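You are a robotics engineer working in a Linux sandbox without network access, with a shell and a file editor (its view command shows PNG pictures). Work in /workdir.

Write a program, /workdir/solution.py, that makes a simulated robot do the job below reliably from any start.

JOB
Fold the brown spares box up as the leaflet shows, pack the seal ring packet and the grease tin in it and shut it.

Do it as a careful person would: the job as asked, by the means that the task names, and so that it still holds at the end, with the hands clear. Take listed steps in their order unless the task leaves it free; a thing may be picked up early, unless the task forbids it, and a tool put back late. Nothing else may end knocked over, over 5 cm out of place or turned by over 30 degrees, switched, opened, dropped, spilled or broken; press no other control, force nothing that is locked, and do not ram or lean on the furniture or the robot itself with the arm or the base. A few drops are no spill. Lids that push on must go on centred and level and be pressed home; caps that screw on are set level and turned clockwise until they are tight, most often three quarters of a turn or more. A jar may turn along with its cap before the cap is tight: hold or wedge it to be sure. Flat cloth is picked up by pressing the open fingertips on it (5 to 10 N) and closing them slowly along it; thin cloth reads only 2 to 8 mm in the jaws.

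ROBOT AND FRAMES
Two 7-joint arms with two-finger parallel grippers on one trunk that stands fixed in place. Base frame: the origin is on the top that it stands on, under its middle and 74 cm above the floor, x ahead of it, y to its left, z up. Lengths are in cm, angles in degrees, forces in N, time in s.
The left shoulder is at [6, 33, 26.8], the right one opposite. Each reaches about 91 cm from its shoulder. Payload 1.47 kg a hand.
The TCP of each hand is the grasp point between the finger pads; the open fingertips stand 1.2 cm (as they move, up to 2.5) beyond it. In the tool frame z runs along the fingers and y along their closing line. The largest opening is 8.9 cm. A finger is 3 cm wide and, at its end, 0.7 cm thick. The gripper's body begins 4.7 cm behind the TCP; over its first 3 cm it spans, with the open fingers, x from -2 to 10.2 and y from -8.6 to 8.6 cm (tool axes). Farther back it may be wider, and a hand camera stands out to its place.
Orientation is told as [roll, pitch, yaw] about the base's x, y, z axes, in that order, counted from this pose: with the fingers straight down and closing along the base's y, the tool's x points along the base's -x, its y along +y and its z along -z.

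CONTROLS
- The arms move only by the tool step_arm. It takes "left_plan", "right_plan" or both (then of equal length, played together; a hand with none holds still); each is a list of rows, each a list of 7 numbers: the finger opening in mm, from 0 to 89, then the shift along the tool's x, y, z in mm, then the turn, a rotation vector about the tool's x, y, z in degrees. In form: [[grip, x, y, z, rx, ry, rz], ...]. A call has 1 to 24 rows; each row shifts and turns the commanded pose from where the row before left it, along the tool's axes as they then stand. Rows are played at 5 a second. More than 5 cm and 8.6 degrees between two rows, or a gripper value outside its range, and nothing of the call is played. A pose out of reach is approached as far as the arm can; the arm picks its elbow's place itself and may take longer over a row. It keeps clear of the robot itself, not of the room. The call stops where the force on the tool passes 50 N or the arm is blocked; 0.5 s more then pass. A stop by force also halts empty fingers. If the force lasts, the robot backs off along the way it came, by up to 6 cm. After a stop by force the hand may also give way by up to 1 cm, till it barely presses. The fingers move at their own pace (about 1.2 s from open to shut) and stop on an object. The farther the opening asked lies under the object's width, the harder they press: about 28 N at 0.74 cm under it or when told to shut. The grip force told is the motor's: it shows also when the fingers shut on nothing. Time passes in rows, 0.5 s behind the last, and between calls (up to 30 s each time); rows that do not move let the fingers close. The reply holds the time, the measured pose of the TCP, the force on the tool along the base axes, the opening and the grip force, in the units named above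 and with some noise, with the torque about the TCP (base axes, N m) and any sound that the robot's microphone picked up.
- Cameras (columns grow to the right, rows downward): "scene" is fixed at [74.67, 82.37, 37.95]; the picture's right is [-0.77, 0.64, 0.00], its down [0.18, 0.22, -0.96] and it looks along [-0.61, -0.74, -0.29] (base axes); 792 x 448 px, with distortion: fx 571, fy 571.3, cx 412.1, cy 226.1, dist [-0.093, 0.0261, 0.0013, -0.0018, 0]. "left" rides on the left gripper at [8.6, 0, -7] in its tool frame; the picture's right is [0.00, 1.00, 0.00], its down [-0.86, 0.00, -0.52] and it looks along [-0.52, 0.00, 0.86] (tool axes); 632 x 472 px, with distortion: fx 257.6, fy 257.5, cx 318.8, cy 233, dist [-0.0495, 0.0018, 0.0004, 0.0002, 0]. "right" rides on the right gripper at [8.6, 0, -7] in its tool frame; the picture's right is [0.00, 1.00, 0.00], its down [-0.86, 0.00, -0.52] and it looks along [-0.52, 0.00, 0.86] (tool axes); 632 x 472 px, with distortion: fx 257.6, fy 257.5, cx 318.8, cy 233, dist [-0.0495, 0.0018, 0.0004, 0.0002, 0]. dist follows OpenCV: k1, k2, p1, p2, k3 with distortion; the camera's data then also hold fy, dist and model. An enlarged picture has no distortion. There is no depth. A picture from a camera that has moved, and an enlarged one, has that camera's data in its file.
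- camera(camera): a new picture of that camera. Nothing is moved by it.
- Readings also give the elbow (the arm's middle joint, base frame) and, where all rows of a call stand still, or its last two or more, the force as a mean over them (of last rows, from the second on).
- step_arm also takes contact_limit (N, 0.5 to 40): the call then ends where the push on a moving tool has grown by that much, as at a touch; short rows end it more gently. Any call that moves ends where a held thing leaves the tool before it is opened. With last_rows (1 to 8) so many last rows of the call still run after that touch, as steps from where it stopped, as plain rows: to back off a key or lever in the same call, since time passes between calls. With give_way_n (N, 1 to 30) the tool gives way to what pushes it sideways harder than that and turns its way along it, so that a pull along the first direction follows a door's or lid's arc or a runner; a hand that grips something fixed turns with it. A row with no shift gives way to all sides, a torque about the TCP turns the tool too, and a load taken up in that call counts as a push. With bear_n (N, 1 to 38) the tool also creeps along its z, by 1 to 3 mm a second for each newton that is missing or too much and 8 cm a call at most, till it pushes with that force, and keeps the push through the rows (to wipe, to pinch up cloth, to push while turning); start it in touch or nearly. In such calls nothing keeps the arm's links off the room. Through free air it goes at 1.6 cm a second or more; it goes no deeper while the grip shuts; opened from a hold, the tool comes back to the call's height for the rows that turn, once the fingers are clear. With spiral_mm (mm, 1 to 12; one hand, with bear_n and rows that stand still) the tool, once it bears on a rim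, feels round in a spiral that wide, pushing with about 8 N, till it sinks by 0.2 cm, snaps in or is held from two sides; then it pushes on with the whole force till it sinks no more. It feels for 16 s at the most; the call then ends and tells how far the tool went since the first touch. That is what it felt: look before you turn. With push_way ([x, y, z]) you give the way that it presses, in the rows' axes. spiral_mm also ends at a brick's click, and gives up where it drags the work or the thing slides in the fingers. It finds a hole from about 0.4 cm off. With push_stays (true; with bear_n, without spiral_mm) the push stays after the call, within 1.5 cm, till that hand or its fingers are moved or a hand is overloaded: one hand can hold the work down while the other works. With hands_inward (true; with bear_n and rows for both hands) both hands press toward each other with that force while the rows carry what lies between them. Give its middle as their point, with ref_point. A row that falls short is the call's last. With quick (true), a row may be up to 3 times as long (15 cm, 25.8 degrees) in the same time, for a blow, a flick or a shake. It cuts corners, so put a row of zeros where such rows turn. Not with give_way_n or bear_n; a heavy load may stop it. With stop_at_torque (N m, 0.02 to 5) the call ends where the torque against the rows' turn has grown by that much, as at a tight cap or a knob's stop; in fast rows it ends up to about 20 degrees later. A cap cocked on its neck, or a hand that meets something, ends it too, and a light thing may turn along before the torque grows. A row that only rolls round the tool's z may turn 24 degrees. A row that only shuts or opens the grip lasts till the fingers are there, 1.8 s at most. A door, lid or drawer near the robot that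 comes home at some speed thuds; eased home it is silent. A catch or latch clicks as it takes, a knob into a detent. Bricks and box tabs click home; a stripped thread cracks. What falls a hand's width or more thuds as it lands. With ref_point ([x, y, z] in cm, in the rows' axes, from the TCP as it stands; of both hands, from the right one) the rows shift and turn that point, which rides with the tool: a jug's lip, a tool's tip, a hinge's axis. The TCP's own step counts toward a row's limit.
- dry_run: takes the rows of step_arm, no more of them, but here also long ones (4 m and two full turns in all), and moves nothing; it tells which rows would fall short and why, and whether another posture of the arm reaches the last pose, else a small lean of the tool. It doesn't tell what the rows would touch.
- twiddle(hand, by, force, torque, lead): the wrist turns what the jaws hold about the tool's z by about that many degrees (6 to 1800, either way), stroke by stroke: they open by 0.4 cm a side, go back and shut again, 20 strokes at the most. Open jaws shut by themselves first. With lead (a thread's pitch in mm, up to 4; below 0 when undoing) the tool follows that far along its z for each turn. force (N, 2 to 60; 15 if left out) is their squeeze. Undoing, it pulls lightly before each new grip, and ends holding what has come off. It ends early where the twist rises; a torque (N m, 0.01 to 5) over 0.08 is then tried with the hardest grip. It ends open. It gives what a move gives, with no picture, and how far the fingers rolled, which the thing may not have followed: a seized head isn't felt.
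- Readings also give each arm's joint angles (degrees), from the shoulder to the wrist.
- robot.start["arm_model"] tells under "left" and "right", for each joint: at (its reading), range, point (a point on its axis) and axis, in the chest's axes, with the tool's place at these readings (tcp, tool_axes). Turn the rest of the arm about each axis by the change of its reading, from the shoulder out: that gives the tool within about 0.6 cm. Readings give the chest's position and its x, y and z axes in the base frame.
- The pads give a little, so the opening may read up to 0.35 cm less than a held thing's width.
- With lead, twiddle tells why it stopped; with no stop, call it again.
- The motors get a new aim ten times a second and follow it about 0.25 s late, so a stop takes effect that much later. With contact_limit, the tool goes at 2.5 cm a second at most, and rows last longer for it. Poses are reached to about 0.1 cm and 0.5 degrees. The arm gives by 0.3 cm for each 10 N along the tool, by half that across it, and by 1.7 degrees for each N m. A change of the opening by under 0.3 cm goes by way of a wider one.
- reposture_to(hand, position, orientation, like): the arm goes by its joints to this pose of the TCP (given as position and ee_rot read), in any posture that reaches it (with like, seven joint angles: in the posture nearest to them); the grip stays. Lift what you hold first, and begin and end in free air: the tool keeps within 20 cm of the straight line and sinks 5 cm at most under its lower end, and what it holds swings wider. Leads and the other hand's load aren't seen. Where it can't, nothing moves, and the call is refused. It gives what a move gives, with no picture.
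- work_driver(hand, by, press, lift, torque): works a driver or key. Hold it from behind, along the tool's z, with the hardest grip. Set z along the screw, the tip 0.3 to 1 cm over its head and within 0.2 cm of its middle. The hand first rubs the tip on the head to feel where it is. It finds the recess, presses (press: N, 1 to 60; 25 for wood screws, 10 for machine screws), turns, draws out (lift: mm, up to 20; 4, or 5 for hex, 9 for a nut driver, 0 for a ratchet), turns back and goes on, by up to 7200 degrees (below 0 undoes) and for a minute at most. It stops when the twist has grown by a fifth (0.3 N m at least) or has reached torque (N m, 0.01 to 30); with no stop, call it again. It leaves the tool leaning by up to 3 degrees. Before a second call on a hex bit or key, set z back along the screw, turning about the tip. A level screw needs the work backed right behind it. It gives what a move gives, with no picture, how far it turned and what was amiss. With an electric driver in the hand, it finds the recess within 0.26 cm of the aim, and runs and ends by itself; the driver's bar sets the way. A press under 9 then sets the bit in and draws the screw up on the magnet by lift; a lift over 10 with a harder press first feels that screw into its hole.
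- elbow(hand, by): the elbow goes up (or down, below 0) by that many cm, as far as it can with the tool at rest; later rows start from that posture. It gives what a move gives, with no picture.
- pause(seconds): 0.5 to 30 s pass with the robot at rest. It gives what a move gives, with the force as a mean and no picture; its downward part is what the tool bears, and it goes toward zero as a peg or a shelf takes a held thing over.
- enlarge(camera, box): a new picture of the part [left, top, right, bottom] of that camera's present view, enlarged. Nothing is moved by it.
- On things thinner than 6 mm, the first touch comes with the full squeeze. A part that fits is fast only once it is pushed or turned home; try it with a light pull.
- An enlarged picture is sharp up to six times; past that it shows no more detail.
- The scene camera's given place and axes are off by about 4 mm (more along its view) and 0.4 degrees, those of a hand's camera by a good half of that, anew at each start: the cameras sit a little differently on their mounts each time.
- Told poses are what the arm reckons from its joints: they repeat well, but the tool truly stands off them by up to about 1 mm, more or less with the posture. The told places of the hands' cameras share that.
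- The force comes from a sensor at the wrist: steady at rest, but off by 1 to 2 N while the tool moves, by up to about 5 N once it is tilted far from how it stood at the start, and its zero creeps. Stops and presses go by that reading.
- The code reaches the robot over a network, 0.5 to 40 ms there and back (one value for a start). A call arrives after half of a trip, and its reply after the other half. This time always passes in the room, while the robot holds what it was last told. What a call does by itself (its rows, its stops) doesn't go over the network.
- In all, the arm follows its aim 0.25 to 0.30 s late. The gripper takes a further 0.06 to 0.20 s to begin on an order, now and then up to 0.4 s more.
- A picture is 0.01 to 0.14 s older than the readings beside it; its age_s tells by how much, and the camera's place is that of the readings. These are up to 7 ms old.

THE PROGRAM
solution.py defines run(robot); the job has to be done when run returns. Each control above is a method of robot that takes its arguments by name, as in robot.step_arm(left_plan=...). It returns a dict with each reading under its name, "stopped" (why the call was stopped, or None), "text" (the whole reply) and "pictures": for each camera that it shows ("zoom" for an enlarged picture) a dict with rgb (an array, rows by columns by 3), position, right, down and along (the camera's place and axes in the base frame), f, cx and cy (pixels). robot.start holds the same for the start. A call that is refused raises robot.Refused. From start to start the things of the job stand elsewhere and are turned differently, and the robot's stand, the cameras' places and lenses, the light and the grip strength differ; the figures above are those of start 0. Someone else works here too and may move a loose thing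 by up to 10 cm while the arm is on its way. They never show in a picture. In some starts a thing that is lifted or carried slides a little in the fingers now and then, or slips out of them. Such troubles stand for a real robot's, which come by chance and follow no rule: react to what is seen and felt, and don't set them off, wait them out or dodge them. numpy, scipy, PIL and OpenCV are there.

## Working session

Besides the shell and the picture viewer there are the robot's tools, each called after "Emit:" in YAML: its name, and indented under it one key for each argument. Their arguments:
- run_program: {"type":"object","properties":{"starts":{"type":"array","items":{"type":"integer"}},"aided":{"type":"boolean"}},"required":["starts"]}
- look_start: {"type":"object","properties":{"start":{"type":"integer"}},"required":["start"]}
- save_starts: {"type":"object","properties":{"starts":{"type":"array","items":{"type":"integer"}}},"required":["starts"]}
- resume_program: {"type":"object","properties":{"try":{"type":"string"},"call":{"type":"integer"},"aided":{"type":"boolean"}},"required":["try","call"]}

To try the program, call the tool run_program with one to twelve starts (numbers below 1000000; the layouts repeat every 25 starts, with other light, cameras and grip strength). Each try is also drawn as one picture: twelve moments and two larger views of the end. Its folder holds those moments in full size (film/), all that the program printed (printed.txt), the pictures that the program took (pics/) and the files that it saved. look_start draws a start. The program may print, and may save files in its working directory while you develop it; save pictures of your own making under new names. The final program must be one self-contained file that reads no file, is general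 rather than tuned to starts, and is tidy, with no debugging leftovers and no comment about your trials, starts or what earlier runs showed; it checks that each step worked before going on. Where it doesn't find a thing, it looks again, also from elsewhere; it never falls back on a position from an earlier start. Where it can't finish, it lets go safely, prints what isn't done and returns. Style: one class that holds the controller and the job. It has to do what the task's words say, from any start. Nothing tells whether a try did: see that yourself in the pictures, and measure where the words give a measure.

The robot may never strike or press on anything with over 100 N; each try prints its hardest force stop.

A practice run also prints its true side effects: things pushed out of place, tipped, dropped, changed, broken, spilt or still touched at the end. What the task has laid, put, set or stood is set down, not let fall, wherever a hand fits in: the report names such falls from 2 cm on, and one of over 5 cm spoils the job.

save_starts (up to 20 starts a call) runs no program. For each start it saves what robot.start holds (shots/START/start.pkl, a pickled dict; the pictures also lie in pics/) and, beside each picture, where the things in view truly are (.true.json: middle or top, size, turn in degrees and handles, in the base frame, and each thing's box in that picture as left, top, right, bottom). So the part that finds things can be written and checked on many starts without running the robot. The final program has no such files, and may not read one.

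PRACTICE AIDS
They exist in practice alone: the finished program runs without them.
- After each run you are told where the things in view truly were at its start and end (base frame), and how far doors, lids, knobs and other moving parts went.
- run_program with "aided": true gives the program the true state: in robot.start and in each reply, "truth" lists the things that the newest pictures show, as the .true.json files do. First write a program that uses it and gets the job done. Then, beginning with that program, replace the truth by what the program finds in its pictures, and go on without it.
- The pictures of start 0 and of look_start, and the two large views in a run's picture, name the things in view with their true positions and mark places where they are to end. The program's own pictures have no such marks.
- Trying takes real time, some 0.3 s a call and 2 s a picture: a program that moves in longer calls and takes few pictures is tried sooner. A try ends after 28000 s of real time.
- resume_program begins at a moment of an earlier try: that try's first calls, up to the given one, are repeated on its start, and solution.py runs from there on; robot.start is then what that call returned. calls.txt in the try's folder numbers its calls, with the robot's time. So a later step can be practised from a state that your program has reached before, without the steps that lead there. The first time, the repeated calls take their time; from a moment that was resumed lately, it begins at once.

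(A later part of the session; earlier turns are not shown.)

Emit:
run_program:
  starts: [222,248,250,260,262]

```text
start 222: the program ran to its end; ended at 1283 s after 710 calls; force stops 0; side effects: none; picture: runs/109_start222/film.png
truly, at the start (base frame, cm): brown spares box middle [19.3, 12.2, 0.2], turned -4.0 degrees; seal ring packet middle [29.7, -17.1, 0.9], turned -14.0 degrees; brown spares box inside top [19.3, 12.4, 0.3], turned -4.0 degrees; grease tin middle [9.2, -14.9, 0.9], turned 76.0 degrees; brown spares box right back ear middle [32.0, 23.5, 0.2], turned to 0.0 degrees (shut 90.0, open 0.0); brown spares box right side middle [31.1, 11.3, 0.2], turned to 0.0 degrees (shut 90.0, open 0.0); brown spares box right lid wing middle [32.0, 35.8, 0.2], turned to 0.0 degrees (shut 90.0, open 0.0); brown spares box back wall middle [20.3, 24.5, 0.2], turned to -0.0 degrees (shut 90.0, open 0.0); brown spares box right front ear middle [30.1, -0.9, 0.2], turned to -0.0 degrees (shut 90.0, open 0.0); brown spares box lid middle [21.2, 36.3, 0.2], turned to 0.0 degrees (shut 90.0, open 0.0); brown spares box inner wall middle [17.9, -6.0, 0.2], turned to -0.0 degrees (shut 90.0, open 0.0); brown spares box wall top middle [18.1, -3.1, 0.2], turned to -0.0 degrees (shut 90.0, open 0.0); brown spares box front wall middle [18.3, -0.1, 0.2], turned to -0.0 degrees (shut 90.0, open 0.0); brown spares box lid flap middle [22.1, 47.6, 0.2], turned to 0.0 degrees (shut 90.0, open 0.0); brown spares box left back ear middle [8.5, 25.4, 0.2], turned to 0.0 degrees (shut 90.0, open 0.0); brown spares box left lid wing middle [10.5, 37.5, 0.2], turned to 0.0 degrees (shut 90.0, open 0.0)
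truly, at the end (base frame, cm): brown spares box inside top [25.3, -2.8, 0.3], turned -6.0 degrees; brown spares box wall top middle [24.3, -12.3, 5.5], turned to 80.7 degrees (shut 90.0, open 0.0); brown spares box lid middle [25.4, -2.3, 5.1], turned to 94.1 degrees (shut 90.0, open 0.0); brown spares box inner wall middle [24.4, -11.9, 3.0], turned to 98.4 degrees (shut 90.0, open 0.0); brown spares box front wall middle [24.3, -12.6, 2.8], turned to 89.5 degrees (shut 90.0, open 0.0); brown spares box lid flap middle [24.4, -11.4, 2.6], turned to 85.8 degrees (shut 90.0, open 0.0); brown spares box left lid wing middle [16.8, -1.7, 3.0], turned to 94.3 degrees (shut 90.0, open 0.0); brown spares box left side middle [16.2, -2.0, 2.8], turned to 89.7 degrees (shut 90.0, open 0.0); brown spares box back wall middle [26.3, 6.7, 2.8], turned to 88.0 degrees (shut 90.0, open 0.0); brown spares box right lid wing middle [34.0, -3.5, 3.0], turned to 89.9 degrees (shut 90.0, open 0.0); brown spares box right side middle [34.4, -3.9, 2.8], turned to 89.7 degrees (shut 90.0, open 0.0)
truly, parts that move: brown spares box right back ear turns from 90 (shut) to 0 (open) degrees: 0 at the start, -12.2 to 166.2 on the way, 91.7 at the end; brown spares box right side turns from 90 (shut) to 0 (open) degrees: 0 at the start, 0 to 140.5 on the way, 89.7 at the end; brown spares box right lid wing turns from 90 (shut) to 0 (open) degrees: 0 at the start, 0 to 162.6 on the way, 89.9 at the end; brown spares box back wall turns from 90 (shut) to 0 (open) degrees: -0 at the start, -2.3 to 90.6 on the way, 88 at the end; brown spares box right front ear turns from 90 (shut) to 0 (open) degrees: -0 at the start, -12.2 to 147.1 on the way, 89.6 at the end; brown spares box lid turns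 from 90 (shut) to 0 (open) degrees: 0 at the start, -2.9 to 94.1 on the way, 94.1 at the end; brown spares box inner wall turns from 90 (shut) to 0 (open) degrees: -0 at the start, -0 to 109.5 on the way, 98.4 at the end; brown spares box wall top turns from 90 (shut) to 0 (open) degrees: -0 at the start, -0.1 to 97.4 on the way, 80.7 at the end
Trying to set the grease tin aside: stopped in row 8 (left hand): the held thing left the tool; the commanded pose is now the measured one.
Trying to set the grease tin aside: stopped in row 16 (left hand): the held thing left the tool; the commanded pose is now the measured one.
The box is folded, packed and shut.

start 248: the program ran to its end; ended at 1150 s after 696 calls; force stops 0; side effects: none; picture: runs/109_start248/film.png
truly, at the start (base frame, cm): brown spares box middle [24.1, 10.0, 0.2], turned 1.0 degrees; seal ring packet middle [11.0, -23.3, 0.9], turned -178.0 degrees; brown spares box inside top [24.1, 10.2, 0.3], turned 1.0 degrees; grease tin middle [8.5, -10.2, 0.9], turned 38.0 degrees; brown spares box right back ear middle [35.6, 22.5, 0.2], turned to 0.0 degrees (shut 90.0, open 0.0); brown spares box right side middle [35.9, 10.3, 0.2], turned to 0.0 degrees (shut 90.0, open 0.0); brown spares box right lid wing middle [34.4, 34.7, 0.2], turned to 0.0 degrees (shut 90.0, open 0.0); brown spares box right front ear middle [36.1, -2.0, 0.2], turned to -0.0 degrees (shut 90.0, open 0.0); brown spares box inner wall middle [24.5, -8.2, 0.2], turned to -0.0 degrees (shut 90.0, open 0.0); brown spares box back wall middle [23.8, 22.4, 0.2], turned to -0.0 degrees (shut 90.0, open 0.0); brown spares box wall top middle [24.4, -5.3, 0.2], turned to -0.0 degrees (shut 90.0, open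 0.0); brown spares box lid middle [23.6, 34.2, 0.2], turned to 0.0 degrees (shut 90.0, open 0.0); brown spares box front wall middle [24.3, -2.3, 0.2], turned to -0.0 degrees (shut 90.0, open 0.0); brown spares box lid flap middle [23.3, 45.5, 0.2], turned to 0.0 degrees (shut 90.0, open 0.0); brown spares box left back ear middle [12.0, 22.0, 0.2], turned to 0.0 degrees (shut 90.0, open 0.0); brown spares box left front ear middle [12.5, -2.5, 0.2], turned to -0.0 degrees (shut 90.0, open 0.0)
truly, at the end (base frame, cm): brown spares box inside top [24.6, -6.0, 0.3], turned -1.0 degrees; brown spares box wall top middle [24.5, -15.5, 5.5], turned to 81.5 degrees (shut 90.0, open 0.0); brown spares box lid middle [24.6, -5.5, 5.2], turned to 93.4 degrees (shut 90.0, open 0.0); brown spares box inner wall middle [24.5, -15.1, 2.9], turned to 97.7 degrees (shut 90.0, open 0.0); brown spares box lid flap middle [24.6, -14.7, 2.7], turned to 86.5 degrees (shut 90.0, open 0.0); brown spares box front wall middle [24.5, -15.9, 2.8], turned to 89.5 degrees (shut 90.0, open 0.0); brown spares box right lid wing middle [33.3, -5.9, 3.1], turned to 89.9 degrees (shut 90.0, open 0.0); brown spares box right side middle [33.8, -6.3, 2.8], turned to 89.7 degrees (shut 90.0, open 0.0); brown spares box left lid wing middle [16.1, -5.7, 3.1], turned to 93.3 degrees (shut 90.0, open 0.0); brown spares box left side middle [15.5, -6.1, 2.8], turned to 89.7 degrees (shut 90.0, open 0.0); brown spares box back wall middle [24.7, 3.6, 2.8], turned to 88.1 degrees (shut 90.0, open 0.0)
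truly, parts that move: brown spares box right back ear turns from 90 (shut) to 0 (open) degrees: 0 at the start, -17.2 to 165.3 on the way, 93.1 at the end; brown spares box right side turns from 90 (shut) to 0 (open) degrees: 0 at the start, 0 to 142.5 on the way, 89.7 at the end; brown spares box right lid wing turns from 90 (shut) to 0 (open) degrees: 0 at the start, 0 to 159.4 on the way, 89.9 at the end; brown spares box right front ear turns from 90 (shut) to 0 (open) degrees: -0 at the start, -17.2 to 153.2 on the way, 89.6 at the end; brown spares box inner wall turns from 90 (shut) to 0 (open) degrees: -0 at the start, -0 to 106.2 on the way, 97.7 at the end; brown spares box back wall turns from 90 (shut) to 0 (open) degrees: -0 at the start, -1.5 to 90.6 on the way, 88.1 at the end; brown spares box wall top turns from 90 (shut) to 0 (open) degrees: -0 at the start, -0 to 97.3 on the way, 81.5 at the end; brown spares box lid turns from 90 (shut) to 0 (open) degrees: 0 at the start, -2.7 to 93.4 on the way, 93.4 at the end
The box is folded, packed and shut.

start 250: the program ran to its end; ended at 1110 s after 655 calls; force stops 0; side effects: none; picture: runs/109_start250/film.png
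truly, at the start (base frame, cm): brown spares box middle [18.3, 13.9, 0.2], turned 12.0 degrees; seal ring packet middle [23.2, -24.3, 0.9], turned -33.0 degrees; brown spares box inside top [18.3, 14.1, 0.3], turned 12.0 degrees; grease tin middle [13.3, -19.0, 0.9], turned -20.0 degrees; brown spares box right side middle [29.9, 16.4, 0.2], turned to 0.0 degrees (shut 90.0, open 0.0); brown spares box right front ear middle [32.4, 4.4, 0.2], turned to -0.0 degrees (shut 90.0, open 0.0); brown spares box right back ear middle [27.3, 28.4, 0.2], turned to 0.0 degrees (shut 90.0, open 0.0); brown spares box front wall middle [20.9, 1.8, 0.2], turned to -0.0 degrees (shut 90.0, open 0.0); brown spares box wall top middle [21.5, -1.1, 0.2], turned to -0.0 degrees (shut 90.0, open 0.0); brown spares box inner wall middle [22.2, -3.9, 0.2], turned to -0.0 degrees (shut 90.0, open 0.0); brown spares box back wall middle [15.7, 25.9, 0.2], turned to -0.0 degrees (shut 90.0, open 0.0); brown spares box left side middle [6.8, 11.4, 0.2], turned to 0.0 degrees (shut 90.0, open 0.0); brown spares box left front ear middle [9.4, -0.6, 0.2], turned to -0.0 degrees (shut 90.0, open 0.0); brown spares box right lid wing middle [23.7, 40.1, 0.2], turned to 0.0 degrees (shut 90.0, open 0.0)
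truly, at the end (base frame, cm): brown spares box inside top [24.9, -3.3, 0.3], turned 1.0 degrees; brown spares box wall top middle [25.0, -12.8, 5.5], turned to 81.8 degrees (shut 90.0, open 0.0); brown spares box lid middle [24.9, -2.8, 5.1], turned to 93.9 degrees (shut 90.0, open 0.0); brown spares box inner wall middle [25.0, -12.4, 2.9], turned to 97.3 degrees (shut 90.0, open 0.0); brown spares box front wall middle [25.0, -13.1, 2.8], turned to 89.5 degrees (shut 90.0, open 0.0); brown spares box lid flap middle [25.0, -12.0, 2.6], turned to 86.0 degrees (shut 90.0, open 0.0); brown spares box right lid wing middle [33.6, -3.0, 3.0], turned to 90.3 degrees (shut 90.0, open 0.0); brown spares box right side middle [34.1, -3.4, 2.8], turned to 89.7 degrees (shut 90.0, open 0.0); brown spares box back wall middle [24.8, 6.3, 2.8], turned to 88.1 degrees (shut 90.0, open 0.0); brown spares box left lid wing middle [16.4, -3.1, 3.0], turned to 94.5 degrees (shut 90.0, open 0.0); brown spares box left side middle [15.8, -3.5, 2.8], turned to 89.7 degrees (shut 90.0, open 0.0)
truly, parts that move: brown spares box right side turns from 90 (shut) to 0 (open) degrees: 0 at the start, 0 to 144.5 on the way, 89.7 at the end; brown spares box right front ear turns from 90 (shut) to 0 (open) degrees: -0 at the start, -22.8 to 153.7 on the way, 89.6 at the end; brown spares box right back ear turns from 90 (shut) to 0 (open) degrees: 0 at the start, -22.8 to 165.7 on the way, 92.3 at the end; brown spares box front wall turns from 90 (shut) to 0 (open) degrees: -0 at the start, -0 to 90.7 on the way, 89.5 at the end; brown spares box wall top turns from 90 (shut) to 0 (open) degrees: -0 at the start, -0.1 to 97.1 on the way, 81.8 at the end; brown spares box inner wall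 turns from 90 (shut) to 0 (open) degrees: -0 at the start, -0 to 109.2 on the way, 97.3 at the end; brown spares box back wall turns from 90 (shut) to 0 (open) degrees: -0 at the start, -0.2 to 90.6 on the way, 88.1 at the end; brown spares box left side turns from 90 (shut) to 0 (open) degrees: 0 at the start, 0 to 143.7 on the way, 89.7 at the end
Trying to fold the near front ear: the card jams.
The box is folded, packed and shut.

start 260: the program ran to its end; ended at 1124 s after 668 calls; force stops 0; side effects: none; picture: runs/109_start260/film.png
truly, at the start (base frame, cm): brown spares box middle [23.7, 7.5, 0.2], turned 1.0 degrees; seal ring packet middle [24.5, -26.1, 0.9], turned 120.0 degrees; brown spares box inside top [23.7, 7.7, 0.3], turned 1.0 degrees; grease tin middle [11.6, -23.1, 0.9], turned -118.0 degrees; brown spares box right side middle [35.6, 7.7, 0.2], turned to 0.0 degrees (shut 90.0, open 0.0); brown spares box right front ear middle [35.7, -4.6, 0.2], turned to -0.0 degrees (shut 90.0, open 0.0); brown spares box right back ear middle [35.4, 19.9, 0.2], turned to 0.0 degrees (shut 90.0, open 0.0); brown spares box front wall middle [23.9, -4.8, 0.2], turned to -0.0 degrees (shut 90.0, open 0.0); brown spares box wall top middle [23.9, -7.8, 0.2], turned to -0.0 degrees (shut 90.0, open 0.0); brown spares box inner wall middle [24.0, -10.7, 0.2], turned to -0.0 degrees (shut 90.0, open 0.0); brown spares box back wall middle [23.6, 19.8, 0.2], turned to -0.0 degrees (shut 90.0, open 0.0); brown spares box right lid wing middle [34.2, 32.1, 0.2], turned to 0.0 degrees (shut 90.0, open 0.0); brown spares box left side middle [11.9, 7.4, 0.2], turned to 0.0 degrees (shut 90.0, open 0.0); brown spares box lid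 middle [23.5, 31.6, 0.2], turned to 0.0 degrees (shut 90.0, open 0.0); brown spares box left back ear middle [11.8, 19.6, 0.2], turned to 0.0 degrees (shut 90.0, open 0.0)
truly, at the end (base frame, cm): brown spares box inside top [25.9, -6.5, 0.3], turned -4.0 degrees; brown spares box wall top middle [25.2, -15.9, 5.5], turned to 81.1 degrees (shut 90.0, open 0.0); brown spares box lid middle [26.0, -6.0, 5.1], turned to 93.7 degrees (shut 90.0, open 0.0); brown spares box inner wall middle [25.2, -15.6, 2.9], turned to 98.0 degrees (shut 90.0, open 0.0); brown spares box front wall middle [25.2, -16.3, 2.8], turned to 89.5 degrees (shut 90.0, open 0.0); brown spares box lid flap middle [25.3, -15.1, 2.6], turned to 86.2 degrees (shut 90.0, open 0.0); brown spares box right lid wing middle [34.6, -6.9, 3.0], turned to 90.1 degrees (shut 90.0, open 0.0); brown spares box right side middle [35.1, -7.3, 2.8], turned to 89.7 degrees (shut 90.0, open 0.0); brown spares box left lid wing middle [17.5, -5.6, 3.0], turned to 95.1 degrees (shut 90.0, open 0.0); brown spares box back wall middle [26.7, 3.1, 2.8], turned to 88.3 degrees (shut 90.0, open 0.0); brown spares box left side middle [16.8, -5.9, 2.8], turned to 89.7 degrees (shut 90.0, open 0.0)
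truly, parts that move: brown spares box right side turns from 90 (shut) to 0 (open) degrees: 0 at the start, 0 to 143.4 on the way, 89.7 at the end; brown spares box right front ear turns from 90 (shut) to 0 (open) degrees: -0 at the start, -19.8 to 152.2 on the way, 89.6 at the end; brown spares box right back ear turns from 90 (shut) to 0 (open) degrees: 0 at the start, -19.8 to 167.1 on the way, 93.4 at the end; brown spares box front wall turns from 90 (shut) to 0 (open) degrees: -0 at the start, -0 to 90.6 on the way, 89.5 at the end; brown spares box wall top turns from 90 (shut) to 0 (open) degrees: -0 at the start, -0 to 96.5 on the way, 81.1 at the end; brown spares box inner wall turns from 90 (shut) to 0 (open) degrees: -0 at the start, -0 to 108.6 on the way, 98 at the end; brown spares box back wall turns from 90 (shut) to 0 (open) degrees: -0 at the start, -0.3 to 90.6 on the way, 88.3 at the end; brown spares box right lid wing turns from 90 (shut) to 0 (open) degrees: 0 at the start, 0 to 160.6 on the way, 90.1 at the end
The box is folded, packed and shut.

start 262: the program ran to its end; ended at 1115 s after 643 calls; force stops 0; side effects: none; picture: runs/109_start262/film.png
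truly, at the start (base frame, cm): brown spares box middle [17.0, 12.5, 0.2], turned 12.0 degrees; seal ring packet middle [23.8, -17.8, 0.9], turned -8.0 degrees; brown spares box inside top [17.0, 12.7, 0.3], turned 12.0 degrees; grease tin middle [14.2, -21.4, 0.9], turned -93.0 degrees; brown spares box right side middle [28.6, 14.9, 0.2], turned to 0.0 degrees (shut 90.0, open 0.0); brown spares box inner wall middle [20.8, -5.4, 0.2], turned to -0.0 degrees (shut 90.0, open 0.0); brown spares box right front ear middle [31.1, 2.9, 0.2], turned to -0.0 degrees (shut 90.0, open 0.0); brown spares box right back ear middle [26.1, 26.9, 0.2], turned to 0.0 degrees (shut 90.0, open 0.0); brown spares box wall top middle [20.2, -2.5, 0.2], turned to -0.0 degrees (shut 90.0, open 0.0); brown spares box front wall middle [19.6, 0.4, 0.2], turned to -0.0 degrees (shut 90.0, open 0.0); brown spares box back wall middle [14.5, 24.6, 0.2], turned to -0.0 degrees (shut 90.0, open 0.0); brown spares box right lid wing middle [22.6, 38.7, 0.2], turned to 0.0 degrees (shut 90.0, open 0.0); brown spares box left front ear middle [8.0, -1.9, 0.2], turned to -0.0 degrees (shut 90.0, open 0.0); brown spares box lid middle [12.1, 36.1, 0.2], turned to 0.0 degrees (shut 90.0, open 0.0)
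truly, at the end (base frame, cm): brown spares box inside top [25.1, -6.9, 0.3], turned -12.0 degrees; brown spares box wall top middle [23.1, -16.2, 5.5], turned to 81.8 degrees (shut 90.0, open 0.0); brown spares box lid middle [25.2, -6.3, 5.2], turned to 93.7 degrees (shut 90.0, open 0.0); brown spares box inner wall middle [23.2, -15.8, 2.9], turned to 97.3 degrees (shut 90.0, open 0.0); brown spares box lid flap middle [23.2, -15.4, 2.8], turned to 86.1 degrees (shut 90.0, open 0.0); brown spares box front wall middle [23.0, -16.5, 2.8], turned to 89.5 degrees (shut 90.0, open 0.0); brown spares box left lid wing middle [16.8, -4.8, 3.1], turned to 93.9 degrees (shut 90.0, open 0.0); brown spares box left side middle [16.1, -5.1, 2.8], turned to 89.6 degrees (shut 90.0, open 0.0); brown spares box right front ear middle [29.2, -17.5, 2.8], turned to 89.6 degrees (shut 90.0, open 0.0); brown spares box back wall middle [27.1, 2.5, 2.8], turned to 87.8 degrees (shut 90.0, open 0.0); brown spares box right lid wing middle [33.7, -8.5, 3.1], turned to 90.0 degrees (shut 90.0, open 0.0); brown spares box right side middle [34.0, -9.0, 2.8], turned to 89.6 degrees (shut 90.0, open 0.0)
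truly, parts that move: brown spares box right side turns from 90 (shut) to 0 (open) degrees: 0 at the start, 0 to 146.4 on the way, 89.6 at the end; brown spares box inner wall turns from 90 (shut) to 0 (open) degrees: -0 at the start, -0 to 109 on the way, 97.3 at the end; brown spares box right front ear turns from 90 (shut) to 0 (open) degrees: -0 at the start, -27.9 to 151.2 on the way, 89.6 at the end; brown spares box right back ear turns from 90 (shut) to 0 (open) degrees: 0 at the start, -27.9 to 164.8 on the way, 93 at the end; brown spares box wall top turns from 90 (shut) to 0 (open) degrees: -0 at the start, -0 to 97.2 on the way, 81.8 at the end; brown spares box front wall turns from 90 (shut) to 0 (open) degrees: -0 at the start, -0 to 90.7 on the way, 89.5 at the end; brown spares box back wall turns from 90 (shut) to 0 (open) degrees: -0 at the start, -0.2 to 90.6 on the way, 87.8 at the end; brown spares box right lid wing turns from 90 (shut) to 0 (open) degrees: 0 at the start, 0 to 160.3 on the way, 90 at the end
The box is folded, packed and shut.
```

```bash
cd /workdir && cmp solution.py /tmp/final109.py && python3 -c "
from PIL import Image, ImageDraw
import glob
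ds=sorted(glob.glob('runs/108_*'))+sorted(glob.glob('runs/109_*'))
W,H=384,240
sheet=Image.new('RGB',(W*5,H*4))
for i,d in enumerate(ds):
    i+=3*('109' in d)
    im=Image.open(sorted(glob.glob(d+'/film/*'))[-1]).convert('RGB').resize((W,H)); ImageDraw.Draw(im).text((5,1),d[5:],fill=(255,0,0))
    sheet.paste(im,(i%5*W,i//5*H))
sheet.save('/tmp/ends109.png')
"
```

```text
(no output)
```

View /tmp/ends109.png

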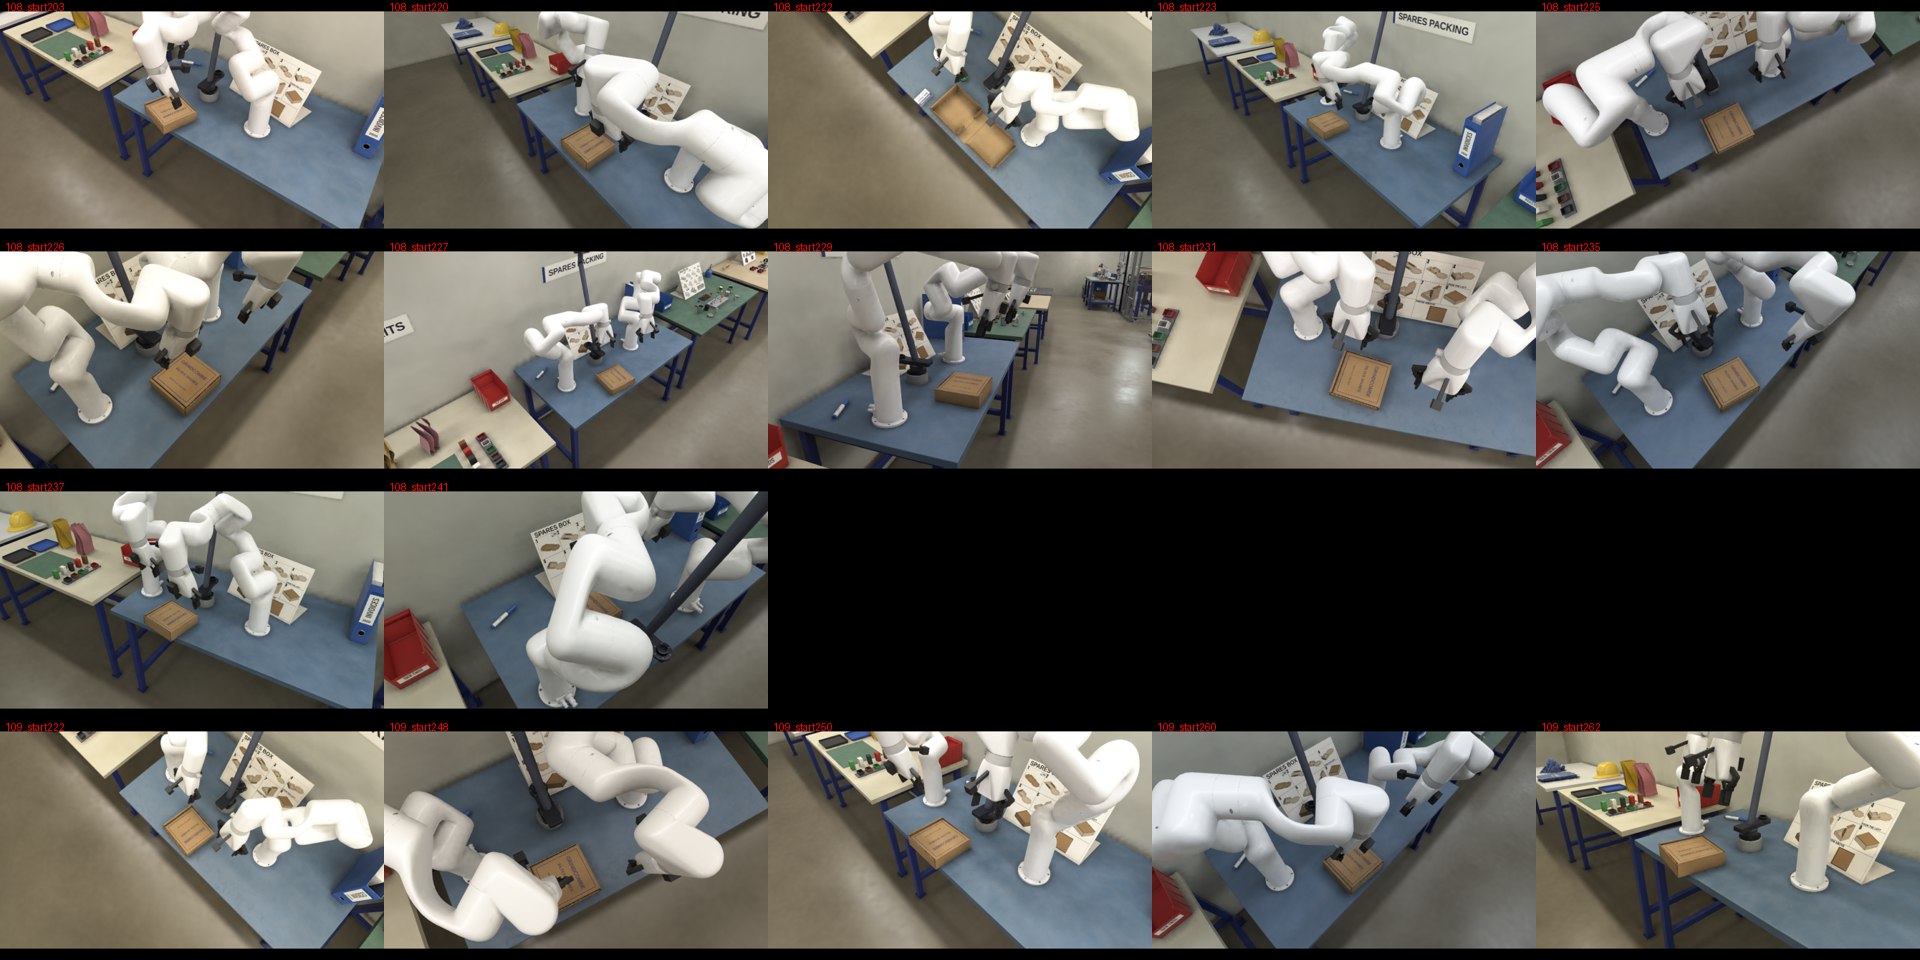

